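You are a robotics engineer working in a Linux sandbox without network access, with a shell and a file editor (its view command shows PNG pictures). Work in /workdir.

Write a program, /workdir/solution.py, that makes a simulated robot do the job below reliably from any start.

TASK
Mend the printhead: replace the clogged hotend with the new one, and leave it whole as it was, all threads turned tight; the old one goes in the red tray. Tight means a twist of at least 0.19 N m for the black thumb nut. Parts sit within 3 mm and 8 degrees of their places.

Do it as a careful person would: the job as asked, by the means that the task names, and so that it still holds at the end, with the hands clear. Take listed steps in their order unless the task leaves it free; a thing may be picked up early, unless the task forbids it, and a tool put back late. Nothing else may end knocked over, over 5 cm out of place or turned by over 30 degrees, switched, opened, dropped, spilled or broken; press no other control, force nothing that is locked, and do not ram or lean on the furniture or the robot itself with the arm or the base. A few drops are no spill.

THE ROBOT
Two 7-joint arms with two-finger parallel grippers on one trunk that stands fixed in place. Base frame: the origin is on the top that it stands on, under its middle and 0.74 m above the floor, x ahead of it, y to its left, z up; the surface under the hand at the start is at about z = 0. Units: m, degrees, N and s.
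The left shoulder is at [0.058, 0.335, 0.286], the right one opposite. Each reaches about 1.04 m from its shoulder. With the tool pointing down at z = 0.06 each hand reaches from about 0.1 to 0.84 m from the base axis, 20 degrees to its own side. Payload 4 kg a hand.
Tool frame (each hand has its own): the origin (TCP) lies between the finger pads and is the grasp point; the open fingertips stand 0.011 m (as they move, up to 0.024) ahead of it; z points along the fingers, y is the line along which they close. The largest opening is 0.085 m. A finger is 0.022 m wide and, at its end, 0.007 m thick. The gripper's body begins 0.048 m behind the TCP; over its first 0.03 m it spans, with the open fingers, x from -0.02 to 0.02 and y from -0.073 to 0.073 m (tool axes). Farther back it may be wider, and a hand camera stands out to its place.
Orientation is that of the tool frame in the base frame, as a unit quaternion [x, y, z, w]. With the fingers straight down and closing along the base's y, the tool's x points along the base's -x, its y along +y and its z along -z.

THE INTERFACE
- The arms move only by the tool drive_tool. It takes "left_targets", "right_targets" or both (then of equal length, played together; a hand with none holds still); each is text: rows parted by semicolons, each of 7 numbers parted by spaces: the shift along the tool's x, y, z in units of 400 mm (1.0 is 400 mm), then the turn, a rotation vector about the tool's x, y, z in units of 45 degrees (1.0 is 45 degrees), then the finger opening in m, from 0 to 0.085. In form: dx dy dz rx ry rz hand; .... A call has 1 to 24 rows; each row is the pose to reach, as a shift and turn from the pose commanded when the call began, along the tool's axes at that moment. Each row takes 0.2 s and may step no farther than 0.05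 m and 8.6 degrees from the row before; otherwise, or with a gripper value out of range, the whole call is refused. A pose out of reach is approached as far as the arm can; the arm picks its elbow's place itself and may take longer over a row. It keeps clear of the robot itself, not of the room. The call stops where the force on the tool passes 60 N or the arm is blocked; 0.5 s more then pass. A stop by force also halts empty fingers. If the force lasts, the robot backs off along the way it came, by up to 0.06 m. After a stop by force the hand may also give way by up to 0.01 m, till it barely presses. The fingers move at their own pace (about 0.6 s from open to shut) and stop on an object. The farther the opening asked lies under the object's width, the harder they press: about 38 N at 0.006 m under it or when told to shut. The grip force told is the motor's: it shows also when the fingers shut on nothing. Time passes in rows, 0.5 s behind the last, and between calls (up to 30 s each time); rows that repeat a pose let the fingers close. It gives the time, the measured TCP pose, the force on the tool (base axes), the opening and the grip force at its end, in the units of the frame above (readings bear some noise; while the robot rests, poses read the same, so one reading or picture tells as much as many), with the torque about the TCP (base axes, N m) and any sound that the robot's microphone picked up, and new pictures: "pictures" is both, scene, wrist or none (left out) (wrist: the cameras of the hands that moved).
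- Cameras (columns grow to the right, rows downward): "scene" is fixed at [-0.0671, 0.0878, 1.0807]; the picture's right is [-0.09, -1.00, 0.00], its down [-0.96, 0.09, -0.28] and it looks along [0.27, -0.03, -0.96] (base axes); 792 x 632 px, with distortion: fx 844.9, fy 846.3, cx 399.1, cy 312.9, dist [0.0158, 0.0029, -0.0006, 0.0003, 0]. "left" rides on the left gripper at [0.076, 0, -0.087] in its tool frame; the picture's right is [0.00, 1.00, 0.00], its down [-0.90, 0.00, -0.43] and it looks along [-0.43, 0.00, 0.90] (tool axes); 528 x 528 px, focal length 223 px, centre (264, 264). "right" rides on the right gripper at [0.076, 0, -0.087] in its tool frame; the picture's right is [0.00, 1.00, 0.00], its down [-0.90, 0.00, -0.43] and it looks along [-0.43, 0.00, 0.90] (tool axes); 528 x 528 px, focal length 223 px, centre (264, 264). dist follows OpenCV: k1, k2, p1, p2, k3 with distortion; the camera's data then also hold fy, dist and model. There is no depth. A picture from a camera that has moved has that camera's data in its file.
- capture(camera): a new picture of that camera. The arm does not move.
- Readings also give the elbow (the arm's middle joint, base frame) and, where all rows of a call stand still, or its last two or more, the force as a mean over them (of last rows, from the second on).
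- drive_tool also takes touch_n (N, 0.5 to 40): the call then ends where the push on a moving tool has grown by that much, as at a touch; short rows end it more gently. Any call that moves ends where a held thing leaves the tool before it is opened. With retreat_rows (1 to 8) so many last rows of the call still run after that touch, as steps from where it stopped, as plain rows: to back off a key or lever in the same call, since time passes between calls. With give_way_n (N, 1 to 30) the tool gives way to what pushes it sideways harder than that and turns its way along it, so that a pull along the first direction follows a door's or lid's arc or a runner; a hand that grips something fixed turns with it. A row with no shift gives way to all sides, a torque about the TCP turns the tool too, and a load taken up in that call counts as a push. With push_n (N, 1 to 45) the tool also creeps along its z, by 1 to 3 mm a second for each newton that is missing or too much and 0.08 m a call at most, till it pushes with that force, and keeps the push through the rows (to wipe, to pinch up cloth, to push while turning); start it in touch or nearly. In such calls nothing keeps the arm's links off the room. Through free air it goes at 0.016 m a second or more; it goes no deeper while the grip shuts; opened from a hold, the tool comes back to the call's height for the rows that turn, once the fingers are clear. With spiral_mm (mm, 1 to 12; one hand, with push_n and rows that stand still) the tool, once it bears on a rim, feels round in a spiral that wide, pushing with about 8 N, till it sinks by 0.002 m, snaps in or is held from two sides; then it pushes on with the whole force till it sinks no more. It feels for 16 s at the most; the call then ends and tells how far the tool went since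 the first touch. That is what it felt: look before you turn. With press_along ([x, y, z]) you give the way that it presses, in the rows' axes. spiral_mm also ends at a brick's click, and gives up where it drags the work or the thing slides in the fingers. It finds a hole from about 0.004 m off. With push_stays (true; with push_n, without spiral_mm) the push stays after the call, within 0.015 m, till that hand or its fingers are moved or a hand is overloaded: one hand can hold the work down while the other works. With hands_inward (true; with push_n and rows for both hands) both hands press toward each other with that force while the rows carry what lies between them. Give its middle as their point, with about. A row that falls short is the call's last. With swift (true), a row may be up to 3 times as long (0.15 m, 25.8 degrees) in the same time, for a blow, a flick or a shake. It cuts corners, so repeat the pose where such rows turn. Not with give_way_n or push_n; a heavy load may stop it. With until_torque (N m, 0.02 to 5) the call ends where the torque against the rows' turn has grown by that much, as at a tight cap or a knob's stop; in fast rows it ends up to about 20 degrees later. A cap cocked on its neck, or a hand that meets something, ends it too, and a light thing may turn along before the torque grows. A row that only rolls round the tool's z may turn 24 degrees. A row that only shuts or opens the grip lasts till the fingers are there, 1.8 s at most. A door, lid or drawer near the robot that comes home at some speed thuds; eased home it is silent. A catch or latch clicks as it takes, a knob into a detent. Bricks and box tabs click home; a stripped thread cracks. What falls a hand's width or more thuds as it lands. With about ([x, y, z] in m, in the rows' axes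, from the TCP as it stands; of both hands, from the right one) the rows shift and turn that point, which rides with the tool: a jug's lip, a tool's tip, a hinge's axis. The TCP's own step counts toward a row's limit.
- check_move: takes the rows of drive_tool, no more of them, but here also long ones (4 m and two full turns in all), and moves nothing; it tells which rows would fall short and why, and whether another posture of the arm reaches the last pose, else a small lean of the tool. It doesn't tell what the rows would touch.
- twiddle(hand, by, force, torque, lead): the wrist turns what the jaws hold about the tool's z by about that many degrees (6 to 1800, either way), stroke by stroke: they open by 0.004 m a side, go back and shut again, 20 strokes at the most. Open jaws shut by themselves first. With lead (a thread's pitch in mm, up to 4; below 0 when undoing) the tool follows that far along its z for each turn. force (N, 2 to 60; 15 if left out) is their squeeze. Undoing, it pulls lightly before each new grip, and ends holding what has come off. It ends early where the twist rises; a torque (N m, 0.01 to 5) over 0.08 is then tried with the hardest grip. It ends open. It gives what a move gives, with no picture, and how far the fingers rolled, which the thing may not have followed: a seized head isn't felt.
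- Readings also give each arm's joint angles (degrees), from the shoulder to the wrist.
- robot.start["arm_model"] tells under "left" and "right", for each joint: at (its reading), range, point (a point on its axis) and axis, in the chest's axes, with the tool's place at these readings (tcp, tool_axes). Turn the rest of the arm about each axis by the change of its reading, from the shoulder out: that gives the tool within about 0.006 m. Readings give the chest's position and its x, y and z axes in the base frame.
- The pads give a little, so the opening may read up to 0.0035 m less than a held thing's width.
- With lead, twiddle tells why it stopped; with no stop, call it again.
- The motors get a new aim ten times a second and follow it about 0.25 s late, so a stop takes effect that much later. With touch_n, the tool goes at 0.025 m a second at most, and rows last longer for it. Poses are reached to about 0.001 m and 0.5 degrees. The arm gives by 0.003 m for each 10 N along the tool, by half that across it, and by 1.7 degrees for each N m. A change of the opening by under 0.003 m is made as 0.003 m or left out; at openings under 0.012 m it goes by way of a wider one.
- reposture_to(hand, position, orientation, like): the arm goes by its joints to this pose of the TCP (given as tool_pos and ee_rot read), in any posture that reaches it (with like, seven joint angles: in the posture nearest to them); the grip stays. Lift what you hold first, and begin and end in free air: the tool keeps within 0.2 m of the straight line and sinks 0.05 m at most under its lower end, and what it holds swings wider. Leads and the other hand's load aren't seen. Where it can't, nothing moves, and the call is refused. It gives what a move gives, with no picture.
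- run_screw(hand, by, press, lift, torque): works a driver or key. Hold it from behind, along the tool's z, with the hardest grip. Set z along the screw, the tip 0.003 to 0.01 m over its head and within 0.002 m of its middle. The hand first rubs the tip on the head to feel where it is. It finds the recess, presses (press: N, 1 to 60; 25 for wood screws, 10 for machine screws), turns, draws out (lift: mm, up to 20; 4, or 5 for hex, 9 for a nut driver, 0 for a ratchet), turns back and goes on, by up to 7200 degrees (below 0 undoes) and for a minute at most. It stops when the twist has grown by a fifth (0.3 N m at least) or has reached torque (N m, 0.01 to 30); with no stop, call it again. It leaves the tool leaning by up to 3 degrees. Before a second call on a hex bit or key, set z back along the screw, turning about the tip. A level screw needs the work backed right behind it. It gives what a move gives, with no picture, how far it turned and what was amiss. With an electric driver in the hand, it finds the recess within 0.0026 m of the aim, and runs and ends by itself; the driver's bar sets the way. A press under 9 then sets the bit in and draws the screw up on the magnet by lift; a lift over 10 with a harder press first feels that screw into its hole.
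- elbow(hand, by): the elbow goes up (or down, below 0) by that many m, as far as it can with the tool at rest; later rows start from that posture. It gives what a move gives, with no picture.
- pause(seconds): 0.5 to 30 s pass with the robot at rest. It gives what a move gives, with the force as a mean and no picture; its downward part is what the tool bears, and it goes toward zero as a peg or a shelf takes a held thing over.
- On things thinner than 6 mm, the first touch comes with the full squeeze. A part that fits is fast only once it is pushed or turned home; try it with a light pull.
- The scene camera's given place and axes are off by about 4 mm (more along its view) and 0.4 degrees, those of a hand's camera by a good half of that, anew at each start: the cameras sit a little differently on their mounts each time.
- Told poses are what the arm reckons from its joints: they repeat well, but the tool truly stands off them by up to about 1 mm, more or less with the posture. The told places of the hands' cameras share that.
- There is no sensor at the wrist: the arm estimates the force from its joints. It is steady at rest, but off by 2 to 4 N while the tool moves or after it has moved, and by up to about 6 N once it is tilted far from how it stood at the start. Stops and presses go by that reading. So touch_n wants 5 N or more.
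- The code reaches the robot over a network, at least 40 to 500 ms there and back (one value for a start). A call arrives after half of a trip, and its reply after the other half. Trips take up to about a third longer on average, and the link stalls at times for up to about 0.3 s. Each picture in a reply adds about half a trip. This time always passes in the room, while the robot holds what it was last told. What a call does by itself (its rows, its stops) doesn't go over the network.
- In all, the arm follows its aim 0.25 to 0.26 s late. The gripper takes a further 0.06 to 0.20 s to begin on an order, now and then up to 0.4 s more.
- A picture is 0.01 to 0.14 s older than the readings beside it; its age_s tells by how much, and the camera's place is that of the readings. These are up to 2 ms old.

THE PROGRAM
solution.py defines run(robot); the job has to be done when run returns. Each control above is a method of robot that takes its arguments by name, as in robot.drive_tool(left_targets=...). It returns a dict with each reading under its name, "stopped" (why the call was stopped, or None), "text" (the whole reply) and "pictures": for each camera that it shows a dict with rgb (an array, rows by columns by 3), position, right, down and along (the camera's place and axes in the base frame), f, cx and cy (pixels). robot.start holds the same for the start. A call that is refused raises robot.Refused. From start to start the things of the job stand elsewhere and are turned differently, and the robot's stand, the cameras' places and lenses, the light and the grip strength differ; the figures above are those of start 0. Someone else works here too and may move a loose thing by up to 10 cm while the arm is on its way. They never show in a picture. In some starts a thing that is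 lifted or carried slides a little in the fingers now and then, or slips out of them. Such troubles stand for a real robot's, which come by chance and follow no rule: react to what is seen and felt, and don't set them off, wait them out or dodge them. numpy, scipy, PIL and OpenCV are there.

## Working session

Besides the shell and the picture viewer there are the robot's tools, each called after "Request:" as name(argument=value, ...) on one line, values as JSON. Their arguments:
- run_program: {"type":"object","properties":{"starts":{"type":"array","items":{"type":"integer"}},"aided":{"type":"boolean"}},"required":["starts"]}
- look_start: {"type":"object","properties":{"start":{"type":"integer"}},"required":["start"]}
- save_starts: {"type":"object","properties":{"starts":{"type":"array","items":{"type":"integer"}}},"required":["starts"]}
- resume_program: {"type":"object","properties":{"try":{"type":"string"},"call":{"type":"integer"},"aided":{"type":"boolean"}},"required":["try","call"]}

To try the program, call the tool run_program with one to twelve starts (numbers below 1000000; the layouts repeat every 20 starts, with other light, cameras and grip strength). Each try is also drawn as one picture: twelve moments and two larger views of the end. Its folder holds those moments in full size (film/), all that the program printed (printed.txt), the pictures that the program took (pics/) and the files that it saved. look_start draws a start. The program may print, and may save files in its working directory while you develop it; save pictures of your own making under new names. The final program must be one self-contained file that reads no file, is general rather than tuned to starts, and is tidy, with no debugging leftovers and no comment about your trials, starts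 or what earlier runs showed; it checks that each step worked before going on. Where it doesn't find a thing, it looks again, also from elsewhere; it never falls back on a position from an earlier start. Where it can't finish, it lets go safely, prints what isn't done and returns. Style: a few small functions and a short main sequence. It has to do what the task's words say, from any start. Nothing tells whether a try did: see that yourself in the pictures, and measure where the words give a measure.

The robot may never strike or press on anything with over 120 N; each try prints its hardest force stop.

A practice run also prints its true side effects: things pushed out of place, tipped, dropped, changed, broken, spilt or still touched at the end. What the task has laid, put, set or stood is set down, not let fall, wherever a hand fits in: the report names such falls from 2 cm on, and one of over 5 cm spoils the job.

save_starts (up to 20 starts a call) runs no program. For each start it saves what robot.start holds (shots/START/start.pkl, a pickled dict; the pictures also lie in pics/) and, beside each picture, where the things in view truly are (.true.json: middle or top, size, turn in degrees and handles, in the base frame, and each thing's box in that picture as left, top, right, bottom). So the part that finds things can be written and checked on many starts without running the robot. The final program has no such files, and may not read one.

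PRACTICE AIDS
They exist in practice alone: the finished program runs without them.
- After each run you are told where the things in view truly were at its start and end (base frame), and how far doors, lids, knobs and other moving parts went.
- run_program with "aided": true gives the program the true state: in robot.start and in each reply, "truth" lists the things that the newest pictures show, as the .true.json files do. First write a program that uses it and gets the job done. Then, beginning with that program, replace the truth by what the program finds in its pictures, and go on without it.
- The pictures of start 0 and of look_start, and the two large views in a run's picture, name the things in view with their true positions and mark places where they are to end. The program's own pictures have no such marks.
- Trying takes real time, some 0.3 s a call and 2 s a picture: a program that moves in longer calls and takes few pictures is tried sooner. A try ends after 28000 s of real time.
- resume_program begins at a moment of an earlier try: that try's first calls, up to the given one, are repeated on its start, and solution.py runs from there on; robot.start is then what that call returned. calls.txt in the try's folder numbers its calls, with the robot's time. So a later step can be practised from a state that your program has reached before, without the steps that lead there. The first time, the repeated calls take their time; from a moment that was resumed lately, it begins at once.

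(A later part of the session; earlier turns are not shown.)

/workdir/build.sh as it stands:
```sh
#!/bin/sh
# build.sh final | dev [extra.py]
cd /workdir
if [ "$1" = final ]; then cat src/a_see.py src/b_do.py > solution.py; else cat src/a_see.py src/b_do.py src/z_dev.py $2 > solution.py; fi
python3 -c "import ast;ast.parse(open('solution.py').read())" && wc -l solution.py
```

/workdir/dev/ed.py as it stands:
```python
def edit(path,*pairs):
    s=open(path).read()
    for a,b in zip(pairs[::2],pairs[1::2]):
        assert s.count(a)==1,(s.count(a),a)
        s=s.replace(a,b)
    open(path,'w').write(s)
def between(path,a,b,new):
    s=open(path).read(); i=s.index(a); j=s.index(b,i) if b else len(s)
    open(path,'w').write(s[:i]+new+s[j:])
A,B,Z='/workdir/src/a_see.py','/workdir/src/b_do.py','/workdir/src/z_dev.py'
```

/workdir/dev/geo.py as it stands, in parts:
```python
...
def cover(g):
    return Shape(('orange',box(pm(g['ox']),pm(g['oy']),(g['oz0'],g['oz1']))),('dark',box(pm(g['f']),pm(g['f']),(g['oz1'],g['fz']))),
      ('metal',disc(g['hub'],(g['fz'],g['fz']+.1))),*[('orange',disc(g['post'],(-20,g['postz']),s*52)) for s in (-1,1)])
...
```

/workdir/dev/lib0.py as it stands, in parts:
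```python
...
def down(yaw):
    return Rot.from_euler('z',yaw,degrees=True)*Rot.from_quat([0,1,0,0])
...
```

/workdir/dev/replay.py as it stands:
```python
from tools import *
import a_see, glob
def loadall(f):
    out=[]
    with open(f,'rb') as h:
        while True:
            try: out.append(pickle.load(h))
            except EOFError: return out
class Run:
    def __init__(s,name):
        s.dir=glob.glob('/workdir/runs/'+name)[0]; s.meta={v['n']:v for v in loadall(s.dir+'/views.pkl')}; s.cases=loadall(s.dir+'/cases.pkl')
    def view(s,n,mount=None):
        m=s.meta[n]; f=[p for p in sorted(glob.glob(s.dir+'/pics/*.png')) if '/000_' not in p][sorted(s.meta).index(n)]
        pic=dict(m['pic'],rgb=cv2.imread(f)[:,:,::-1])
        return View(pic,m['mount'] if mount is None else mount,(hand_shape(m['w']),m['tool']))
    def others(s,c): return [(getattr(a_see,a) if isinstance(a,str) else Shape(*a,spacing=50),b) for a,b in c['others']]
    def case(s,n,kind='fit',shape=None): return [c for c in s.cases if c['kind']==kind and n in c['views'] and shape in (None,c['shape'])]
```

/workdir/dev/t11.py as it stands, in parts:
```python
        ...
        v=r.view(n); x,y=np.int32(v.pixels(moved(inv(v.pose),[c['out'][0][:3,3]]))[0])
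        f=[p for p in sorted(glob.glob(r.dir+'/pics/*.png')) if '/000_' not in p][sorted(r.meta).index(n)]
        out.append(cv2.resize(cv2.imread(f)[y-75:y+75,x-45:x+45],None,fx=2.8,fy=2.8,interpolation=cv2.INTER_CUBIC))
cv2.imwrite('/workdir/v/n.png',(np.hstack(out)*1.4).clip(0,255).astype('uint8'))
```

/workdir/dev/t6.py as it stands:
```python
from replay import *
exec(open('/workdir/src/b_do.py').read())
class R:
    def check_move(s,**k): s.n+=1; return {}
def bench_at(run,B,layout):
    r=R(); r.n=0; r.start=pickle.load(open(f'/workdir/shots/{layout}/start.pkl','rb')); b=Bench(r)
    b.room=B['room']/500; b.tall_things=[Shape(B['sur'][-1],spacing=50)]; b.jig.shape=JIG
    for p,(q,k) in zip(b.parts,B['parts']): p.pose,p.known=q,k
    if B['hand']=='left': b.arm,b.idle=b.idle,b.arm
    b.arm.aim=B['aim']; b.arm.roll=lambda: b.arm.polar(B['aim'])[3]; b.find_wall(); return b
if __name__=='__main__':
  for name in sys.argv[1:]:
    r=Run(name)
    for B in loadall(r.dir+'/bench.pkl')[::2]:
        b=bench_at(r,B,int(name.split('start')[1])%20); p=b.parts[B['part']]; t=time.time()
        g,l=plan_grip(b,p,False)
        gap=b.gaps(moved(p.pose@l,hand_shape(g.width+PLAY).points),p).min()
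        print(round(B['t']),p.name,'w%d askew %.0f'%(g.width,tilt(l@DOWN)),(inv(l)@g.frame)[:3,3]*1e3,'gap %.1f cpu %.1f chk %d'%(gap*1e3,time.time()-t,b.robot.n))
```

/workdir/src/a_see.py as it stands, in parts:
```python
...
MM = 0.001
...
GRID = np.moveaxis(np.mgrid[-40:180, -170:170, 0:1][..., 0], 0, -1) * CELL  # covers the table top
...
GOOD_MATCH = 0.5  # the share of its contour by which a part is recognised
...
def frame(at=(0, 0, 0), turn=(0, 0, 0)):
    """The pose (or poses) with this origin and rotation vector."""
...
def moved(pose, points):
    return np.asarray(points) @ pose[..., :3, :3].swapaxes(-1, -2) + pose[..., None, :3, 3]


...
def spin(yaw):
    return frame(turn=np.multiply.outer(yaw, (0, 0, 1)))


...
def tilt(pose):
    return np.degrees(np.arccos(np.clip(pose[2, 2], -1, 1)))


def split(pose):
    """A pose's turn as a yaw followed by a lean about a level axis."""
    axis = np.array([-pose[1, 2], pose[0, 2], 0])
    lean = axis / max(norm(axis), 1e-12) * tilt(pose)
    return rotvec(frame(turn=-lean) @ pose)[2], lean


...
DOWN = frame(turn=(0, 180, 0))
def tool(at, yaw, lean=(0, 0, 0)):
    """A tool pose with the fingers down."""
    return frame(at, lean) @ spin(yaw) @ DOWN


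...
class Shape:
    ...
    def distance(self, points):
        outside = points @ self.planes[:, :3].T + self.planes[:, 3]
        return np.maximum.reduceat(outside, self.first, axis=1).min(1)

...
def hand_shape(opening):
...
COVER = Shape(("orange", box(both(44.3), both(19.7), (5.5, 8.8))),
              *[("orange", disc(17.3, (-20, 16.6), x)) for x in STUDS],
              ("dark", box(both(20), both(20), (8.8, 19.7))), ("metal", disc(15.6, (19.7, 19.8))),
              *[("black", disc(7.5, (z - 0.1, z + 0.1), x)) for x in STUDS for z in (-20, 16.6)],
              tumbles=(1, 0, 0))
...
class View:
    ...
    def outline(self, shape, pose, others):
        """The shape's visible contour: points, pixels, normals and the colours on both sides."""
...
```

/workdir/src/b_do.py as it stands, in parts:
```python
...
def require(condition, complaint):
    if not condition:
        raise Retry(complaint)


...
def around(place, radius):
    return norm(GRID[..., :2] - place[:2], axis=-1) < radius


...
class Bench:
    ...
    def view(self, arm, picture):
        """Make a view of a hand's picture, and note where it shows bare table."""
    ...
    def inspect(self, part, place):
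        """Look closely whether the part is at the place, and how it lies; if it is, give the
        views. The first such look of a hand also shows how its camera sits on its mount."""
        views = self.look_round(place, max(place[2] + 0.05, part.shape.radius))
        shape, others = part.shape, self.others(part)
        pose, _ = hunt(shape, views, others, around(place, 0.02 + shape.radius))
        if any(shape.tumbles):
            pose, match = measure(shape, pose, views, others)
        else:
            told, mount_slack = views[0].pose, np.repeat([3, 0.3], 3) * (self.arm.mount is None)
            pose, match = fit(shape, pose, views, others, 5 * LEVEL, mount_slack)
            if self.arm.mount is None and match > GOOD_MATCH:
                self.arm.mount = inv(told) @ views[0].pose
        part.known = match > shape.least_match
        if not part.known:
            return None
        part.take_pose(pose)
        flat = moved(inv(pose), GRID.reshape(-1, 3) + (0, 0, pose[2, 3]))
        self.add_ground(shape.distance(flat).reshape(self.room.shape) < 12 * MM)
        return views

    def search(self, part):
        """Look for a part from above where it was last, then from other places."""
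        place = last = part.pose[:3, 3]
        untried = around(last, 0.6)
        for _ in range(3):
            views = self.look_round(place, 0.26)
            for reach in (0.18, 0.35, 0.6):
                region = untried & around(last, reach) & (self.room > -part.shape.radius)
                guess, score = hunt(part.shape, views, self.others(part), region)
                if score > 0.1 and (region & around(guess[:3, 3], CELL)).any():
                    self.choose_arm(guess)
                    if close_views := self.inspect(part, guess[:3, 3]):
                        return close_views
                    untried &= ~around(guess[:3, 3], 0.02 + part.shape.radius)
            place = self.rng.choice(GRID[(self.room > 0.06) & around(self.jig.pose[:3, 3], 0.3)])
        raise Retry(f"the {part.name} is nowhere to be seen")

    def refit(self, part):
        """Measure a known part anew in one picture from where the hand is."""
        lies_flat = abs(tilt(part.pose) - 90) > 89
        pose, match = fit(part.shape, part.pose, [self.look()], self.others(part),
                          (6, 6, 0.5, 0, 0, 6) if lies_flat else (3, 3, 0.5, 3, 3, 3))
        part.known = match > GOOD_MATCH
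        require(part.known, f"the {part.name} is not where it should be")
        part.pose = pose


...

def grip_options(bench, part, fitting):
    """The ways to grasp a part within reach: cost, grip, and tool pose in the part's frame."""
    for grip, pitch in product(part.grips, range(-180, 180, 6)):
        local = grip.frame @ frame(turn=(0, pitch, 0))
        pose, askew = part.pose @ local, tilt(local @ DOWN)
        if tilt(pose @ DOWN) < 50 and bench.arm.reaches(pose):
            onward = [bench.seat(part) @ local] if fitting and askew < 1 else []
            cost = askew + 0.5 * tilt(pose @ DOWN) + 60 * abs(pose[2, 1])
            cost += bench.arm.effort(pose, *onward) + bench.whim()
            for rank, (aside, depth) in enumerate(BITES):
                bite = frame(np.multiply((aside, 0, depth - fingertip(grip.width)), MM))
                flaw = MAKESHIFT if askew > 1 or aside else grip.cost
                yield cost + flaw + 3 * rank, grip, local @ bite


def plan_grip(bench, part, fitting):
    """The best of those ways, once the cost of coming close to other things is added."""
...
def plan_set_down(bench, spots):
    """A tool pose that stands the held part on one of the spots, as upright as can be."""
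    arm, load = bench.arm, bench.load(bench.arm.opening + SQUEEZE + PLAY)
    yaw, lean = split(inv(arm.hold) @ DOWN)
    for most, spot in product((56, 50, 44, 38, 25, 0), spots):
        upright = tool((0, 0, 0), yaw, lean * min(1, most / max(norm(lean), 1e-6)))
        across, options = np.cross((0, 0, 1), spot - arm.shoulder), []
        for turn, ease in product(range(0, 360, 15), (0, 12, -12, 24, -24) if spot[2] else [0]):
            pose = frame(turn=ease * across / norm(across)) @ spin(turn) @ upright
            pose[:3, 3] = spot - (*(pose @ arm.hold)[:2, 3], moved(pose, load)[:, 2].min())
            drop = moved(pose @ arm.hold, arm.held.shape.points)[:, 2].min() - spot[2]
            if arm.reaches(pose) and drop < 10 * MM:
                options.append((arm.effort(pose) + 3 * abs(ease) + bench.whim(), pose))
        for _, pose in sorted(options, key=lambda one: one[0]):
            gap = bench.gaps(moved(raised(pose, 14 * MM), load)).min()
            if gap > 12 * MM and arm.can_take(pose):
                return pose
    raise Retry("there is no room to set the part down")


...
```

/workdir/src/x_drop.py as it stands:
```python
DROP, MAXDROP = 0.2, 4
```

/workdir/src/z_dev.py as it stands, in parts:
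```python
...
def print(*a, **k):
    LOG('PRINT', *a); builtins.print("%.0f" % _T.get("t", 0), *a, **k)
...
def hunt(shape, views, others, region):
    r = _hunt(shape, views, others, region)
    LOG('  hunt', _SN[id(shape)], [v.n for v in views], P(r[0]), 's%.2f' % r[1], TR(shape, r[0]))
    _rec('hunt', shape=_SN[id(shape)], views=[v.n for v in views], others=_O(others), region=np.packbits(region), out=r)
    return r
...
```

```bash
cd /workdir && grep -E "measure NUT.*\(45[5-7]\." runs/0[123]*/log.txt | sed 's/  */ /g; s/runs.//; s/.log.txt//' | cut -c1-140 | head -5; cd dev; cat > e7.py <<'EOF'
from ed import *
edit(B,
"        pose, _ = hunt(shape, views, others, around(place, 0.02 + shape.radius))",
"        pose, score = hunt(shape, views, others, around(place, 0.02 + shape.radius))",
"        part.known = match > shape.least_match\n",
"        part.known = match > max(GOOD_MATCH, shape.least_match + 0.1 - score)\n",
"        untried = around(last, 0.6)\n","        untried = around(last, 0.6) & (GRID[..., 0] > -0.06)\n")
EOF
python3 e7.py
```

```text
011_start7: 481.6 measure NUT [83, 85, 87] (455.5 240.7 8.1 y16 t127.6) m0.63 TRUE [456. 238. 7.] y-105 t180
011_start7:1120.1 measure NUT [245, 247, 249] (456.1 238.4 7.6 y132 t156.2) m0.72 TRUE [456. 238. 7.] y-105 t180
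011_start7:1226.2 measure NUT [277, 279, 281] (455.0 241.0 8.1 y21 t121.4) m0.61 TRUE [456. 238. 7.] y-105 t180
011_start7:1279.7 measure NUT [293, 295, 297] (455.6 240.7 8.0 y12 t127.1) m0.60 TRUE [456. 238. 7.] y-105 t180
011_start7:1332.7 measure NUT [309, 311, 313] (455.7 238.1 4.7 y116 t49.9) m0.60 TRUE [456. 238. 7.] y-105 t180
```

```bash
cd /workdir && echo "DROP, MAXDROP = 0.3, 3" > src/x_drop.py && ./build.sh dev src/x_drop.py
```

```text
1280 solution.py
```

Request:
run_program(starts=[162,163,165,167,169,170,171,178], aided=true)

```text
start 162: the program ran to its end; ended at 1657 s after 459 calls; force stops 0; side effects: none; picture: runs/031_start162/film.png
truly, at the start (base frame, m): new hotend middle [0.297, -0.015, 0.011], turned -58.0 degrees; fan cover middle [0.23, 0.2, 0.046], turned -90.0 degrees; black thumb nut middle [0.23, 0.252, 0.069], turned -90.0 degrees; black thumb nut middle [0.23, 0.148, 0.069], turned -90.0 degrees; clogged hotend middle [0.229, 0.2, 0.037], turned -90.0 degrees; head scrap top [0.24, -0.15, 0.004], turned -90.0 degrees; leaflet middle [0.444, 0.338, 0.133], turned -83.0 degrees; red tray middle [0.24, -0.15, 0.014], turned -90.0 degrees
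truly, at the end (base frame, m): new hotend middle [0.229, 0.2, 0.037], turned -89.0 degrees; fan cover middle [0.23, 0.2, 0.046], turned -90.0 degrees; black thumb nut middle [0.23, 0.252, 0.069], turned -4.0 degrees; black thumb nut middle [0.23, 0.148, 0.069], turned -110.0 degrees; clogged hotend middle [0.238, -0.152, 0.015], turned -133.0 degrees; head scrap top [0.24, -0.15, 0.004], turned -90.0 degrees; red tray middle [0.24, -0.15, 0.014], turned -90.0 degrees
653 Trouble: the thumb nut left the fingers.
726 Trouble: the fan cover left the fingers.
795 Trouble: the clogged hotend left the fingers.
1657 The printhead is mended.

start 163: the program ran to its end; ended at 1471 s after 340 calls; force stops 0; side effects: none; picture: runs/031_start163/film.png
truly, at the start (base frame, m): new hotend middle [0.405, -0.187, 0.011], turned -145.0 degrees; fan cover middle [0.233, -0.05, 0.046], turned -45.0 degrees; black thumb nut middle [0.197, -0.013, 0.069], turned -45.0 degrees; black thumb nut middle [0.27, -0.086, 0.069], turned -45.0 degrees; clogged hotend middle [0.233, -0.05, 0.037], turned -45.0 degrees; head scrap top [0.488, -0.29, 0.004], turned -45.0 degrees; leaflet middle [0.464, 0.085, 0.133], turned -57.0 degrees; red tray middle [0.488, -0.29, 0.014], turned -45.0 degrees
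truly, at the end (base frame, m): new hotend middle [0.232, -0.05, 0.037], turned -45.0 degrees; fan cover middle [0.233, -0.049, 0.046], turned -45.0 degrees; black thumb nut middle [0.197, -0.013, 0.069], turned -7.0 degrees; black thumb nut middle [0.27, -0.086, 0.069], turned -111.0 degrees; clogged hotend middle [0.488, -0.291, 0.015], turned -90.0 degrees; head scrap top [0.488, -0.29, 0.004], turned -45.0 degrees
1471 The printhead is mended.

start 165: the program ran to its end; ended at 2051 s after 658 calls; force stops 0; side effects: none; picture: runs/031_start165/film.png
truly, at the start (base frame, m): new hotend middle [0.295, 0.039, 0.011], turned 127.0 degrees; fan cover middle [0.375, 0.191, 0.046], turned -135.0 degrees; black thumb nut middle [0.412, 0.228, 0.069], turned -135.0 degrees; black thumb nut middle [0.338, 0.154, 0.069], turned -135.0 degrees; clogged hotend middle [0.374, 0.192, 0.037], turned -135.0 degrees; head scrap top [0.148, 0.062, 0.004], turned -94.0 degrees; leaflet middle [0.602, 0.011, 0.133], turned -142.0 degrees; red tray middle [0.148, 0.062, 0.014], turned -94.0 degrees
truly, at the end (base frame, m): new hotend middle [0.374, 0.191, 0.037], turned 46.0 degrees; fan cover middle [0.375, 0.19, 0.046], turned -135.0 degrees; black thumb nut middle [0.412, 0.228, 0.069], turned -5.0 degrees; black thumb nut middle [0.338, 0.154, 0.069], turned -92.0 degrees; clogged hotend middle [0.148, 0.063, 0.015], turned 180.0 degrees; head scrap top [0.148, 0.062, 0.004], turned -94.0 degrees; calculator middle [0.233, -0.431, 0.01], turned -131.0 degrees; red tray middle [0.148, 0.062, 0.014], turned -94.0 degrees
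812 Trouble: the new hotend left the fingers.
868 Trouble: the arm was held up on its way.
873 Trouble: the arm was held up on its way.
878 Trouble: the new hotend is not where it should be.
935 Trouble: the new hotend is not where it should be.
1034 Trouble: the new hotend is not where it should be.
1089 Trouble: the new hotend is not where it should be.
1142 Trouble: the new hotend is not where it should be.
1339 Trouble: the fan cover left the fingers.
1464 Trouble: the fan cover left the fingers.
2051 The printhead is mended.

start 167: the program ran to its end; ended at 1727 s after 469 calls; force stops 0; side effects: none; picture: runs/031_start167/film.png
truly, at the start (base frame, m): new hotend middle [0.328, -0.021, 0.011], turned -11.0 degrees; fan cover middle [0.28, 0.2, 0.046], turned -90.0 degrees; black thumb nut middle [0.28, 0.252, 0.069], turned -90.0 degrees; black thumb nut middle [0.28, 0.148, 0.069], turned -90.0 degrees; clogged hotend middle [0.279, 0.2, 0.037], turned -90.0 degrees; head scrap top [0.29, -0.15, 0.004], turned -90.0 degrees; leaflet middle [0.563, 0.173, 0.133], turned -92.0 degrees; red tray middle [0.29, -0.15, 0.014], turned -90.0 degrees
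truly, at the end (base frame, m): new hotend middle [0.279, 0.2, 0.037], turned -90.0 degrees; fan cover middle [0.281, 0.2, 0.046], turned 90.0 degrees; black thumb nut middle [0.28, 0.252, 0.069], turned 162.0 degrees; black thumb nut middle [0.28, 0.148, 0.069], turned -134.0 degrees; clogged hotend middle [0.291, -0.15, 0.015], turned 135.0 degrees; head scrap top [0.29, -0.15, 0.004], turned -90.0 degrees; red tray middle [0.29, -0.15, 0.014], turned -90.0 degrees
678 Trouble: the thumb nut left the fingers.
755 Trouble: the fan cover left the fingers.
948 Trouble: the fan cover left the fingers.
1137 Trouble: the fan cover left the fingers.
1726 The printhead is mended.

start 169: the program ran to its end; ended at 1467 s after 335 calls; force stops 0; side effects: none; picture: runs/031_start169/film.png
truly, at the start (base frame, m): new hotend middle [0.36, 0.035, 0.011], turned -8.0 degrees; fan cover middle [0.304, 0.12, 0.046], turned -135.0 degrees; black thumb nut middle [0.341, 0.157, 0.069], turned -135.0 degrees; black thumb nut middle [0.267, 0.084, 0.069], turned -135.0 degrees; clogged hotend middle [0.303, 0.121, 0.037], turned -135.0 degrees; head scrap top [0.209, -0.05, 0.004], turned 43.0 degrees; leaflet middle [0.59, 0.038, 0.133], turned -141.0 degrees; red tray middle [0.209, -0.05, 0.014], turned 43.0 degrees
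truly, at the end (base frame, m): new hotend middle [0.303, 0.121, 0.037], turned -135.0 degrees; fan cover middle [0.304, 0.12, 0.046], turned -135.0 degrees; black thumb nut middle [0.341, 0.157, 0.069], turned -33.0 degrees; black thumb nut middle [0.267, 0.084, 0.069], turned -150.0 degrees; clogged hotend middle [0.207, -0.031, 0.015], turned -160.0 degrees; head scrap top [0.209, -0.05, 0.004], turned 43.0 degrees; calculator middle [0.163, -0.502, 0.01], turned -131.0 degrees
790 Trouble: the clogged hotend left the fingers.
1467 The printhead is mended.

start 170: the program ran to its end; ended at 1576 s after 398 calls; force stops 0; side effects: none; picture: runs/031_start170/film.png
truly, at the start (base frame, m): new hotend middle [0.219, 0.204, 0.011], turned -81.0 degrees; fan cover middle [0.375, 0.191, 0.046], turned -135.0 degrees; black thumb nut middle [0.412, 0.228, 0.069], turned -135.0 degrees; black thumb nut middle [0.338, 0.154, 0.069], turned -135.0 degrees; clogged hotend middle [0.374, 0.192, 0.037], turned -135.0 degrees; head scrap top [0.171, 0.066, 0.004], turned -51.0 degrees; leaflet middle [0.542, 0.054, 0.133], turned -142.0 degrees; red tray middle [0.171, 0.066, 0.014], turned -51.0 degrees
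truly, at the end (base frame, m): new hotend middle [0.374, 0.192, 0.037], turned -135.0 degrees; fan cover middle [0.375, 0.192, 0.046], turned -135.0 degrees; black thumb nut middle [0.412, 0.228, 0.069], turned -172.0 degrees; black thumb nut middle [0.338, 0.154, 0.069], turned -149.0 degrees; clogged hotend middle [0.172, 0.067, 0.015], turned -165.0 degrees; head scrap top [0.171, 0.066, 0.004], turned -52.0 degrees; red tray middle [0.171, 0.066, 0.014], turned -52.0 degrees
696 Trouble: the thumb nut left the fingers.
950 Trouble: the fan cover left the fingers.
1576 The printhead is mended.

start 171: the program ran to its end; ended at 2274 s after 751 calls; force stops 0; side effects: none; picture: runs/031_start171/film.png
truly, at the start (base frame, m): new hotend middle [0.212, -0.028, 0.011], turned -47.0 degrees; fan cover middle [0.23, 0.2, 0.046], turned -90.0 degrees; black thumb nut middle [0.23, 0.252, 0.069], turned -90.0 degrees; black thumb nut middle [0.23, 0.148, 0.069], turned -90.0 degrees; clogged hotend middle [0.229, 0.2, 0.037], turned -90.0 degrees; head scrap top [0.24, -0.15, 0.004], turned -90.0 degrees; leaflet middle [0.489, 0.108, 0.133], turned -75.0 degrees; red tray middle [0.24, -0.15, 0.014], turned -90.0 degrees; magnifying glass middle [0.58, 0.72, 0.009], turned -75.0 degrees
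truly, at the end (base frame, m): new hotend middle [0.229, 0.2, 0.037], turned -90.0 degrees; fan cover middle [0.23, 0.2, 0.046], turned -90.0 degrees; black thumb nut middle [0.23, 0.252, 0.069], turned -102.0 degrees; black thumb nut middle [0.23, 0.148, 0.069], turned -76.0 degrees; clogged hotend middle [0.241, -0.148, 0.015], turned 136.0 degrees; head scrap top [0.24, -0.15, 0.004], turned -90.0 degrees; red tray middle [0.24, -0.15, 0.014], turned -90.0 degrees
414 Trouble: the thumb nut left the fingers.
758 Trouble: the fan cover left the fingers.
953 Trouble: the fan cover left the fingers.
1256 Trouble: the fan cover will not stand upright.
1487 Trouble: the fan cover will not stand upright.
2274 The printhead is mended.

start 178: the program ran to its end; ended at 2272 s after 780 calls; force stops 0; side effects: none; picture: runs/031_start178/film.png
truly, at the start (base frame, m): new hotend middle [0.227, -0.239, 0.011], turned -80.0 degrees; fan cover middle [0.233, -0.05, 0.046], turned -45.0 degrees; black thumb nut middle [0.197, -0.013, 0.069], turned -45.0 degrees; black thumb nut middle [0.27, -0.086, 0.069], turned -45.0 degrees; clogged hotend middle [0.233, -0.05, 0.037], turned -45.0 degrees; head scrap top [0.427, -0.211, 0.004], turned -155.0 degrees; leaflet middle [0.44, 0.071, 0.133], turned -40.0 degrees; red tray middle [0.427, -0.211, 0.014], turned -155.0 degrees
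truly, at the end (base frame, m): new hotend middle [0.232, -0.05, 0.037], turned -45.0 degrees; fan cover middle [0.233, -0.05, 0.046], turned -45.0 degrees; black thumb nut middle [0.197, -0.013, 0.069], turned 2.0 degrees; black thumb nut middle [0.27, -0.086, 0.069], turned 87.0 degrees; clogged hotend middle [0.425, -0.208, 0.015], turned 0.0 degrees; head scrap top [0.427, -0.21, 0.004], turned -155.0 degrees; leaflet middle [0.44, 0.071, 0.133], turned -40.0 degrees
433 Trouble: the thumb nut left the fingers.
766 Trouble: the fan cover left the fingers.
897 Trouble: the new hotend left the fingers.
1284 Trouble: the fan cover will not stand upright.
1494 Trouble: the fan cover will not stand upright.
2272 The printhead is mended.
```

```bash
cd /workdir; f() { grep -E "$4" runs/$1/log.txt | awk -v a=$2 -v b=$3 '$1>=a && $1<=b' | sed 's/  */ /g; s/\[[0-9]*, [0-9, ]*\]//; s/ cpu.*//; s/\.[0-9]\b//g; s/\. / /g' | uniq -f1 | cut -c1-125; }; f 031_start171 955 1260 "measure|grip w|down \(" | head -24; echo; f 031_start178 1060 1290 "measure|grip w|down \(" | head -16; echo; f 031_start165 812 1200 "measure|grip w|fit NEW|short by" | head -24
```

```text
 996 measure COVER  (311 109 20 y-126 t91) m0.62 TRUE [312 108 20.] y-126 t90
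 996 grip w18 askew 90 lean 1 bite [-4 0 16]
1007 grip w18 askew 84 lean 9 bite [-4 0 16]
1014 down (410 -230 22 y-135 t34) lean 50
1056 measure COVER  (420 -239 20 y-133 t90) m0.62 TRUE [ 422 -240 20.] y-133 t90
1056 grip w18 askew 78 lean 12 bite [ 5 0 19]
1068 grip w18 askew 84 lean 5 bite [ 4 0 16]
1076 down (400 -240 23 y-135 t27) lean 56
1111 measure COVER  (410 -254 20 y-137 t89) m0.64 TRUE [ 412 -256 20.] y-137 t90
1111 grip w18 askew 84 lean 6 bite [-4 0 16]
1122 grip w18 askew 84 lean 8 bite [-4 0 16]
1130 down (400 -240 23 y-150 t33) lean 50
1163 measure COVER  (407 -255 20 y-149 t90) m0.67 TRUE [ 409 -256 20.] y-149 t90
1163 grip w40 askew 48 lean 43 bite [-8 -0 20]
1191 grip w18 askew 84 lean 7 bite [ 4 0 16]
1219 down (400 -240 23 y165 t27) lean 56
1255 measure COVER  (399 -254 20 y165 t91) m0.67 TRUE [ 400 -256 20.] y165 t90
1255 grip w18 askew 90 lean 1 bite [-4 0 16]

1098 measure COVER  (345 -436 22 y-106 t180) m0.78 TRUE [ 346 -437 20.] y74 t180
1111 grip w18 askew 132 lean 48 bite [ 0 0 16]
1127 down (390 -410 66 y-74 t75) lean 56
1171 measure COVER  (415 -543 23 y-79 t180) m0.76 TRUE [ 415 -544 20.] y101 t180
1171 grip w18 askew 132 lean 48 bite [-0 -0 16]
1188 down (390 -410 63 y46 t76) lean 56
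1231 measure COVER  (502 -338 21 y111 t180) m0.79 TRUE [ 502 -338 20.] y111 t180
1231 grip w18 askew 132 lean 48 bite [-0 -0 16]
1249 down (470 -370 63 y-59 t75) lean 56
1283 measure COVER  (542 -490 22 y-58 t180) m0.78 TRUE [ 542 -490 20.] y122 t180
1283 grip w18 askew 132 lean 48 bite [ 0 0 19]

 853 measure NEW_HOTEND  (358 164 37 y-48 t93) m0.72 TRUE [358 166 37.] y-25 t102
 853 grip w64 askew 42 lean 45 bite [ 8 0 15]
 866 #231 driv l 8 [389 151 293] F [ 0 -1 -4] w74 g0 j [ 24 41 -4 63 -1 117 4] left hand out of reach, approached as far as t
 867 #232 driv l 24 [390 151 296] F [ 2 1 -3] w74 g0 j [ 26 41 -2 63 -1 117 4] left hand out of reach, approached as far as t
 867 grip w64 askew 42 lean 45 bite [ 8 0 15]
 871 #239 driv l 14 [391 151 290] F [ 0 1 -2] w74 g0 j [ 26 42 -2 63 -2 118 2] left hand out of reach, approached as far as t
 872 grip w64 askew 54 lean 33 bite [ 0 0 12]
 878 fit NEW_HOTEND [247] (358 164 37 y132 t86) -> (357 164 37 y129 t83) m0.48 TRUE [358 166 37.] y-25 t102
 923 measure NEW_HOTEND  (358 164 37 y153 t70) m0.68 TRUE [358 166 37.] y-25 t102
 923 grip w64 askew 36 lean 34 bite [ 0 0 12]
 935 fit NEW_HOTEND [271] (358 164 37 y153 t70) -> (359 164 37 y156 t73) m0.45 TRUE [358 166 37.] y-25 t102
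1011 measure NEW_HOTEND  (356 165 36 y-26 t102) m0.72 TRUE [358 166 37.] y-25 t102
1021 grip w64 askew 36 lean 41 bite [ 8 0 15]
1031 fit NEW_HOTEND [313] (356 165 36 y154 t77) -> (358 164 36 y165 t78) m0.51 TRUE [358 166 37.] y-25 t102
1031 grip w64 askew 36 lean 42 bite [ 5 0 13]
1033 fit NEW_HOTEND [320] (358 164 36 y165 t78) -> (360 163 35 y175 t79) m0.45 TRUE [358 166 37.] y-25 t102
1078 measure NEW_HOTEND  (358 164 37 y152 t74) m0.69 TRUE [358 166 37.] y-25 t102
1078 grip w64 askew 42 lean 32 bite [-0 0 12]
1089 fit NEW_HOTEND [344] (358 164 37 y152 t74) -> (358 164 37 y158 t75) m0.46 TRUE [358 166 37.] y-25 t102
1131 measure NEW_HOTEND  (358 164 37 y-47 t93) m0.71 TRUE [358 166 37.] y-25 t102
1131 grip w64 askew 54 lean 33 bite [ 0 0 12]
1142 fit NEW_HOTEND [368] (358 164 37 y133 t86) -> (361 163 36 y175 t85) m0.40 TRUE [358 166 37.] y-25 t102
1196 measure NEW_HOTEND  (356 165 36 y153 t78) m0.74 TRUE [358 166 37.] y-25 t102
1196 grip w64 askew 42 lean 37 bite [ 8 0 15]
```

```bash
cd /workdir/dev && cat > e8.py <<'EOF'
from ed import *
edit(B,
'''def grip_options(bench, part, fitting):
''','''def righting(local, most):
    """The tool's turn, leaning by so much at most, that brings a part held thus nearest upright."""
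    yaw, lean = split(local @ DOWN)
    return tool((0, 0, 0), yaw, lean * min(1, most / max(norm(lean), 1e-6)))


def wobble(part, local):
    """A cost for how aslant and how tall a part held thus would stand when it is set down."""
    pose = righting(local, 50) @ inv(local)
    return 2 * tilt(pose) - 3 * (part.shape.points @ pose[2, :3]).min() / MM


def grip_options(bench, part, fitting):
''',
'''            cost = askew + 0.5 * tilt(pose @ DOWN) + 60 * abs(pose[2, 1])
''','''            cost = askew + 0.5 * tilt(pose @ DOWN) + 60 * abs(pose[2, 1]) + wobble(part, local)
''',
'''    yaw, lean = split(inv(arm.hold) @ DOWN)
    for most, spot in product((56, 50, 44, 38, 25, 0), spots):
        upright = tool((0, 0, 0), yaw, lean * min(1, most / max(norm(lean), 1e-6)))
''','''    for most, spot in product((56, 50, 44, 38, 25, 0), spots):
        upright = righting(inv(arm.hold), most)
''',
'''        part.known = match > GOOD_MATCH
        require(part.known, f"the {part.name} is not where it should be")
        part.pose = pose
''','''        part.known = match > 0.8 * GOOD_MATCH
        require(part.known, f"the {part.name} is not where it should be")
        if match > GOOD_MATCH:
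            part.pose = pose
''')
EOF
python3 e8.py; grep -h -B1 "is not where it should" ../runs/0[123]*/log.txt | grep " fit " | grep -o -E "fit [A-Z_]*|m[0-9.]{4}" | paste - - | sort | tr '\n\t' '; '; echo
cat > t12.py <<'EOF'
from t6 import *
r=Run('031_start171'); B=[b for b in loadall(r.dir+'/bench.pkl') if b['t']<1060][-1]; b=bench_at(r,B,11)
for p,ts in ((b.cover,(90,180)),(b.nuts[0],(38,90,180)),(b.new,(40,90))):
  keep=p.pose
  for t in ts:
    o=[]
    for yaw in range(0,360,60):
        q=spin(yaw)@frame(turn=np.multiply(p.shape.tumbles,t)); q[:3,3]=(.41,-.24,-(p.shape.points@q[2,:3]).min()); p.pose=q
        if p is not b.cover: b.cover.known=False
        g,l=plan_grip(b,p,False); R_=righting(l,56)@inv(l)
        o.append('w%d a%.0f b%.0f h%.0f'%(g.width,tilt(l@DOWN),(inv(l)@g.frame)[0,3]*1e3,-1e3*(p.shape.points@R_[2,:3]).min()))
    print(p.name,t,' | '.join(o))
  p.pose=keep
EOF
python3 t12.py; cat ../src/x_flip.py
```

```text
fit COVER m0.00;fit COVER m0.17;fit COVER m0.50;fit NEW_HOTEND m0.40;fit NEW_HOTEND m0.45;fit NEW_HOTEND m0.45;fit NEW_HOTEND m0.46;fit NEW_HOTEND m0.48;fit NEW_HOTEND m0.48;fit NUT m0.00;fit NUT m0.00;fit NUT m0.00;fit NUT m0.00;fit NUT m0.22;fit NUT m0.24;fit NUT m0.24;fit NUT m0.30;fit NUT m0.35;fit NUT m0.36;fit NUT m0.36;fit NUT m0.37;fit NUT m0.37;fit NUT m0.41;fit NUT m0.42;fit NUT m0.43;fit NUT m0.45;fit NUT m0.45;fit NUT m0.47;fit NUT m0.49;
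fan cover 90 w40 a42 b-8 h20 | w40 a72 b-8 h22 | w40 a72 b-8 h22 | w40 a42 b8 h20 | w40 a60 b8 h21 | w18 a72 b-8 h22
fan cover 180 w18 a132 b0 h18 | w18 a132 b0 h18 | w18 a156 b0 h23 | w18 a132 b0 h18 | w18 a132 b0 h18 | w18 a156 b0 h23
thumb nut 38 w25 a0 b-0 h7 | w25 a18 b-0 h7 | w25 a18 b-0 h7 | w25 a0 b-0 h7 | w25 a12 b0 h7 | w25 a24 b-0 h7
thumb nut 90 w25 a42 b-0 h7 | w25 a66 b-0 h8 | w25 a66 b-0 h8 | w25 a42 b0 h7 | w25 a60 b0 h7 | w25 a66 b-5 h8
thumb nut 180 w25 a132 b-8 h13 | w25 a132 b-8 h13 | w25 a132 b-8 h13 | w25 a132 b-8 h13 | w25 a132 b-8 h13 | w25 a132 b-8 h13
new hotend 40 w64 a18 b-0 h11 | w64 a6 b0 h11 | w64 a0 b-0 h11 | w64 a24 b0 h11 | w64 a12 b-0 h11 | w64 a6 b-0 h11
new hotend 90 w64 a66 b0 h11 | w64 a54 b0 h11 | w64 a42 b-4 h11 | w64 a78 b0 h12 | w64 a60 b0 h11 | w64 a42 b-4 h11
def MAIN(robot):
    bench = Bench(robot); rng = _T['rng']
    def toss(bench, part):
        fetch(bench, part); arm = bench.arm
        spots = nearest(bench.easy_ground(0.58) & (bench.room > 0.11), np.array([.3, 0, 0])); spot = spots[bench.gaps(spots + (0, 0, .005)) > 0.09][0]
        pose = tool(spot + (0, 0, 0.05 + part.shape.radius), split(arm.aim @ DOWN)[0])
        bench.travel(pose)
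        for _ in range(5):
            lean = (pose @ arm.hold)[:3, :3] @ part.shape.tumbles * rng.choice([-1, 1]) * rng.uniform(30, 45)
            p2 = frame(pose[:3, 3], lean) @ frame(-pose[:3, 3]) @ pose
            if arm.can_take(p2): break
        bench.travel(p2)
        arm.held = None; arm.set_opening(85); LOG('PRACTICE TOSS')
    steps = [(survey,), (measure_printhead,), (take_off, bench.nuts[0]), (take_off, bench.nuts[1]), (take_off, bench.cover), *[(toss, bench.cover)] * 4, (scrap, bench.old), *[(toss, bench.new)] * 3,
             (put_on, bench.new, 15 * MM), (put_on, bench.cover, 50 * MM), (screw_on, bench.nuts[0]), (screw_on, bench.nuts[1])]
    while steps and attempt(bench, *steps[0]): steps.pop(0)
    print(len(steps), 'left')
```

```bash
cd /workdir && sed -i 's/, (screw_on, bench.nuts\[0\]), (screw_on, bench.nuts\[1\])\]/]/' src/x_flip.py && ./build.sh dev src/x_flip.py
```

```text
1308 solution.py
```

Request:
run_program(starts=[191,198,185,187], aided=true)

```text
start 191: the program ran to its end; ended at 1931 s after 691 calls; force stops 0; side effects: none; picture: runs/032_start191/film.png
truly, at the start (base frame, m): new hotend middle [0.212, -0.028, 0.011], turned -47.0 degrees; fan cover middle [0.23, 0.2, 0.046], turned -90.0 degrees; black thumb nut middle [0.23, 0.252, 0.069], turned -90.0 degrees; black thumb nut middle [0.23, 0.148, 0.069], turned -90.0 degrees; clogged hotend middle [0.229, 0.2, 0.037], turned -90.0 degrees; head scrap top [0.24, -0.15, 0.004], turned -90.0 degrees; leaflet middle [0.489, 0.108, 0.133], turned -75.0 degrees; red tray middle [0.24, -0.15, 0.014], turned -90.0 degrees; magnifying glass middle [0.58, 0.72, 0.009], turned -75.0 degrees
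truly, at the end (base frame, m): new hotend middle [0.229, 0.2, 0.037], turned -90.0 degrees; fan cover middle [0.23, 0.2, 0.046], turned -90.0 degrees; black thumb nut middle [0.261, 0.049, 0.007], turned 180.0 degrees; black thumb nut middle [0.32, 0.02, 0.007], turned -180.0 degrees; clogged hotend middle [0.24, -0.147, 0.015], turned 151.0 degrees; head scrap top [0.24, -0.15, 0.004], turned -90.0 degrees; leaflet middle [0.489, 0.108, 0.133], turned -75.0 degrees; red tray middle [0.24, -0.15, 0.014], turned -90.0 degrees
1930 0 left

start 198: the program ran to its end; ended at 1359 s after 483 calls; force stops 0; side effects: none; picture: runs/032_start198/film.png
truly, at the start (base frame, m): new hotend middle [0.227, -0.239, 0.011], turned -80.0 degrees; fan cover middle [0.233, -0.05, 0.046], turned -45.0 degrees; black thumb nut middle [0.197, -0.013, 0.069], turned -45.0 degrees; black thumb nut middle [0.27, -0.086, 0.069], turned -45.0 degrees; clogged hotend middle [0.233, -0.05, 0.037], turned -45.0 degrees; head scrap top [0.427, -0.211, 0.004], turned -155.0 degrees; leaflet middle [0.44, 0.071, 0.133], turned -40.0 degrees; red tray middle [0.427, -0.211, 0.014], turned -155.0 degrees
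truly, at the end (base frame, m): new hotend middle [0.227, -0.239, 0.011], turned -80.0 degrees; fan cover middle [0.108, -0.168, 0.017], turned -58.0 degrees; black thumb nut middle [0.361, -0.12, 0.007], turned -179.0 degrees; black thumb nut middle [0.321, -0.15, 0.007], turned -164.0 degrees; clogged hotend middle [0.233, -0.05, 0.037], turned -45.0 degrees; head scrap top [0.427, -0.211, 0.004], turned -155.0 degrees; red tray middle [0.427, -0.211, 0.014], turned -155.0 degrees
1342 Trouble: the fan cover left the fingers.
1348 Trouble: the arm was held up on its way.
1352 Trouble: the arm was held up on its way.
1353 Trouble: the hand was held down.
1354 Trouble: the hand was held down.
1355 Trouble: the hand was held down.
1356 Trouble: the hand was held down.
1357 Trouble: the hand was held down.
1358 Trouble: the hand was held down.
1359 Trouble: the hand was held down.
1359 7 left

start 185: the program ran to its end; ended at 1085 s after 307 calls; force stops 0; side effects: none; picture: runs/032_start185/film.png
truly, at the start (base frame, m): new hotend middle [0.295, 0.04, 0.011], turned 127.0 degrees; fan cover middle [0.375, 0.191, 0.046], turned -135.0 degrees; black thumb nut middle [0.411, 0.228, 0.069], turned -135.0 degrees; black thumb nut middle [0.338, 0.154, 0.069], turned -135.0 degrees; clogged hotend middle [0.374, 0.192, 0.037], turned -135.0 degrees; head scrap top [0.148, 0.062, 0.004], turned -94.0 degrees; leaflet middle [0.602, 0.011, 0.133], turned -142.0 degrees; red tray middle [0.148, 0.062, 0.014], turned -94.0 degrees
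truly, at the end (base frame, m): new hotend middle [0.295, 0.04, 0.011], turned 127.0 degrees; fan cover middle [0.28, -0.184, 0.02], turned 0.0 degrees; black thumb nut middle [0.5, 0.269, 0.007], turned 179.0 degrees; black thumb nut middle [0.261, 0.089, 0.007], turned 180.0 degrees; head scrap top [0.148, 0.062, 0.004], turned -94.0 degrees; red tray middle [0.148, 0.062, 0.014], turned -94.0 degrees; leaflet middle [0.602, 0.011, 0.133], turned -142.0 degrees; calculator middle [0.234, -0.431, 0.01], turned -131.0 degrees
1041 Trouble: the arm was held up on its way.
1046 Trouble: the arm was held up on its way.
1051 Trouble: the arm was held up on its way.
1056 Trouble: the arm was held up on its way.
1061 Trouble: the arm was held up on its way.
1066 Trouble: the arm was held up on its way.
1070 Trouble: the arm was held up on its way.
1075 Trouble: the arm was held up on its way.
1080 Trouble: the arm was held up on its way.
1084 Trouble: the arm was held up on its way.
1084 8 left

start 187: the program ran to its end; ended at 2212 s after 873 calls; force stops 0; side effects: none; picture: runs/032_start187/film.png
truly, at the start (base frame, m): new hotend middle [0.328, -0.021, 0.011], turned -11.0 degrees; fan cover middle [0.28, 0.2, 0.046], turned -90.0 degrees; black thumb nut middle [0.28, 0.252, 0.069], turned -90.0 degrees; black thumb nut middle [0.28, 0.148, 0.069], turned -90.0 degrees; clogged hotend middle [0.279, 0.2, 0.037], turned -90.0 degrees; head scrap top [0.29, -0.15, 0.004], turned -90.0 degrees; leaflet middle [0.563, 0.173, 0.133], turned -92.0 degrees; red tray middle [0.29, -0.15, 0.014], turned -90.0 degrees; magnifying glass middle [0.63, 0.72, 0.009], turned -75.0 degrees
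truly, at the end (base frame, m): new hotend middle [0.279, 0.2, 0.037], turned -90.0 degrees; fan cover middle [0.28, 0.2, 0.046], turned -90.0 degrees; black thumb nut middle [0.271, 0.051, 0.007], turned -150.0 degrees; black thumb nut middle [0.217, 0.029, 0.007], turned -139.0 degrees; clogged hotend middle [0.29, -0.149, 0.015], turned 136.0 degrees; leaflet middle [0.563, 0.173, 0.133], turned -92.0 degrees; red tray middle [0.29, -0.15, 0.014], turned -90.0 degrees
669 Trouble: the thumb nut left the fingers.
799 Trouble: the fan cover left the fingers.
1190 Trouble: the fingers met something.
1250 Trouble: the fingers met something.
1317 Trouble: the fingers met something.
1382 Trouble: the fingers met something.
2212 0 left
```

```bash
cd /workdir; g() { awk -v a=$2 -v b=$3 '$1>=a && $1<=b' runs/$1/log.txt | grep -E "#|grip w|down \(|measure|chk" | grep -v "every row" | sed 's/  */ /g; s/[a-z]* hand out of reach, approached as far as the arm can//; s/(1 is at the shoulder)//; s/\.[0-9]\b//g; s/\. / /g; s/ F \[[^]]*\]//' | cut -c1-175; }; g 032_start198 1325 1354 | tail -14; echo; g 032_start185 1015 1047 | tail -12; echo; grep -E "measure|grip w|down \(|PRINT" runs/032_start187/log.txt | awk '$1>1150 && $1<1450' | sed 's/  */ /g; s/\[[0-9]*, [0-9, ]*\]//; s/ cpu.*//; s/\.[0-9]\b//g; s/\. / /g' | uniq -f1 | cut -c1-100 | head -16;  g 032_start187 1186 1191 | tail -2
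```

```text
1334 #463 driv l 5 touch_n=15 [ 60 -167 48] w50 g0 j [ 101 67 -23 69 54 93 -155]
1337 #465 driv l 12 touch_n=7 [ 78 -162 32] w50 g0 j [ 100 68 -22 72 55 90 -156]
1339 #466 driv l 1 [ 78 -162 32] w40 g41 j [ 100 68 -22 72 55 90 -156]
1339 down (120 -150 20 y-165 t0) lean 12 cpu 0
1341 #468 driv l 6 touch_n=15 [ 79 -162 58] w38 g21 j [ 100 65 -22 72 54 92 -154]
1342 #469 driv l 24 [ 79 -162 58] w27 g0 j [ 100 65 -22 72 54 92 -154] stopped in row 1 (left hand): the held thing left the tool
1344 #470 driv l 6 touch_n=15 [ 79 -162 83] w31 g0 j [ 100 62 -22 72 53 93 -153]
1345 #471 driv l 1 [ 79 -162 83] w85 g0 j [ 100 62 -22 72 53 93 -153]
1346 #472 driv l 10 [ 89 -160 160] w85 g0 j [ 88 47 -30 79 46 86 -150] : row 5 (row 5: the arm would meet the other arm; short by 0.022 m and 5 degrees)
1348 #473 driv l 4 [ 79 -162 83] w85 g0 j [ 100 62 -21 72 53 93 -152]
1350 #474 driv l 5 touch_n=15 [ 78 -162 105] w85 g0 j [ 99 60 -23 72 53 95 -152]
1351 #475 driv l 10 [ 88 -160 166] w85 g0 j [ 89 47 -28 78 46 87 -148] : row 4 (row 4: the arm would meet the other arm; short by 0.004 m and 1 degrees)
1352 #476 driv l 4 [ 88 -160 166] w85 g0 j [ 89 47 -28 78 46 87 -148] : row 1 (row 1: the arm would meet the other arm; short by 0.004 m and 1 degrees)
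1353 #477 driv l 5 touch_n=15 [ 88 -160 166] w85 g0 j [ 89 47 -28 78 46 87 -148] : row 1 (row 1: the arm would meet the other arm; short by 0.004 m and 0 degrees)

1023 #271 driv l 4 touch_n=15 [ 271 -130 64 ] w40 g29 j [ 59 43 -10 92 10 46 -73]
1025 #272 driv l 6 [ 280 -100 114] w40 g29 j [ 55 36 -12 95 10 50 -71]
1026 #273 driv l 1 touch_n=15 [ 280 -100 114] w40 g29 j [ 55 36 -12 95 10 50 -71]
1028 #275 driv l 6 [279 -99 114 ] w40 g29 j [ 19 36 -40 126 1 -2 -49]
1033 #276 elbo l 1 by=0 [279 -99 114] w40 g30 j [ 46 29 -4 126 82 -20 -135] : row 1
1034 #277 driv l 1 [ 279 -100 114] w85 g0 j [ 46 29 -4 126 82 -20 -135]
1036 #278 driv l 4 touch_n=15 [ 280 -100 128] w85 g0 j [ 45 27 -5 126 90 -20 -144]
1038 #279 driv l 12 [ 280 -102 154] w85 g0 j [ 82 26 40 121 107 -38 -175] : row 3 (row 3: joint 7 at its end ; short by 0.005 m and 2 degrees)
1040 #280 driv l 3 [280 -99 128] w85 g0 j [ 87 36 54 127 86 -51 -146]
1042 #281 driv l 4 touch_n=15 [280 -99 142] w85 g0 j [ 88 33 55 126 89 -50 -149]
1044 #282 driv l 12 [ 280 -102 172] w85 g0 j [ 106 53 91 118 96 -80 -176] : row 4 (row 4: joint 7 at its end ; short by 0.011 m and 5 degrees)
1046 #283 driv l 3 [ 280 -100 143] w85 g0 j [ 101 54 86 127 85 -81 -152]

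1172 measure COVER  (438 -102 20 y-1 t90) m0.66 TRUE [ 439 -103 20.] y178 t90
1172 grip w18 askew 72 lean 19 bite [-8 0 21]
1184 grip w18 askew 72 lean 21 bite [-8 0 21]
1190 PRINT Trouble: the fingers met something.
1233 measure COVER  (438 -102 20 y-1 t91) m0.66 TRUE [ 439 -103 20.] y178 t90
1233 grip w18 askew 72 lean 19 bite [-8 0 21]
1244 grip w18 askew 78 lean 15 bite [-5 0 19]
1250 PRINT Trouble: the fingers met something.
1293 measure COVER  (438 -102 20 y-1 t90) m0.68 TRUE [ 439 -103 20.] y178 t90
1293 grip w18 askew 78 lean 13 bite [ 5 0 19]
1311 grip w18 askew 78 lean 12 bite [ 5 0 19]
1317 PRINT Trouble: the fingers met something.
1361 measure COVER  (438 -102 20 y-2 t91) m0.68 TRUE [ 439 -103 20.] y178 t90
1361 grip w18 askew 72 lean 19 bite [ 8 0 21]
1373 grip w18 askew 78 lean 11 bite [ 5 0 19]
1382 PRINT Trouble: the fingers met something.
1188 #364 driv r 5 touch_n=15 [ 386 -100 66] w27 g0 j [ 53 41 11 101 9 54 -142]
1190 #366 driv r 13 touch_n=7 [ 386 -100 66 ] w27 g0 j [ 53 41 11 101 9 54 -142] stopped in row 4 (right hand): TOUCH
```

```bash
cd /workdir/dev && cat > t13.py <<'EOF'
from t6 import *
r=Run('032_start187'); out=[]
cs=[c for c in r.cases if c['shape']=='COVER' and c['kind']=='fit' and len(c['views'])==1 and 1180<c['t']<1460]
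for c in cs[1::2]:
    n=c['views'][0]; v=r.view(n); P=c['out'][0]; T=r.meta[n]['tool']
    f=[p for p in sorted(glob.glob(r.dir+'/pics/*.png')) if '/000_' not in p][sorted(r.meta).index(n)]
    im=cv2.resize((cv2.imread(f)[160:400,174:354]*1.4).clip(0,255).astype('uint8'),None,fx=2,fy=2)
    for x,y in v.outline(COVER,P,[])[1]: cv2.circle(im,(int((x-174)*2),int((y-160)*2)),1,(0,255,0))
    out.append(im)
    print(round(c['t']),'m%.2f'%c['out'][1],[round(1e3*min(COVER.distance(moved(inv(P)@T@frame((0,0,d*MM)),hand_shape(28).points)).min(),hand_shape(28).distance(moved(inv(T@frame((0,0,d*MM)))@P,COVER.points)).min()),1) for d in (0,3,6,12,25)])
cv2.imwrite('/workdir/v/n.png',np.hstack(out[:4]))
EOF
python3 t13.py
```

```text
1188 m0.65 [np.float64(3.3), np.float64(3.5), np.float64(2.9), np.float64(3.3), np.float64(2.1)]
1248 m0.63 [np.float64(2.3), np.float64(2.6), np.float64(2.4), np.float64(2.4), np.float64(1.3)]
1316 m0.75 [np.float64(3.1), np.float64(3.6), np.float64(3.4), np.float64(2.9), np.float64(2.2)]
1380 m0.68 [np.float64(2.5), np.float64(2.5), np.float64(2.3), np.float64(2.5), np.float64(1.2)]
1442 m0.75 [np.float64(4.2), np.float64(4.7), np.float64(4.2), np.float64(4.2), np.float64(3.4)]
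```

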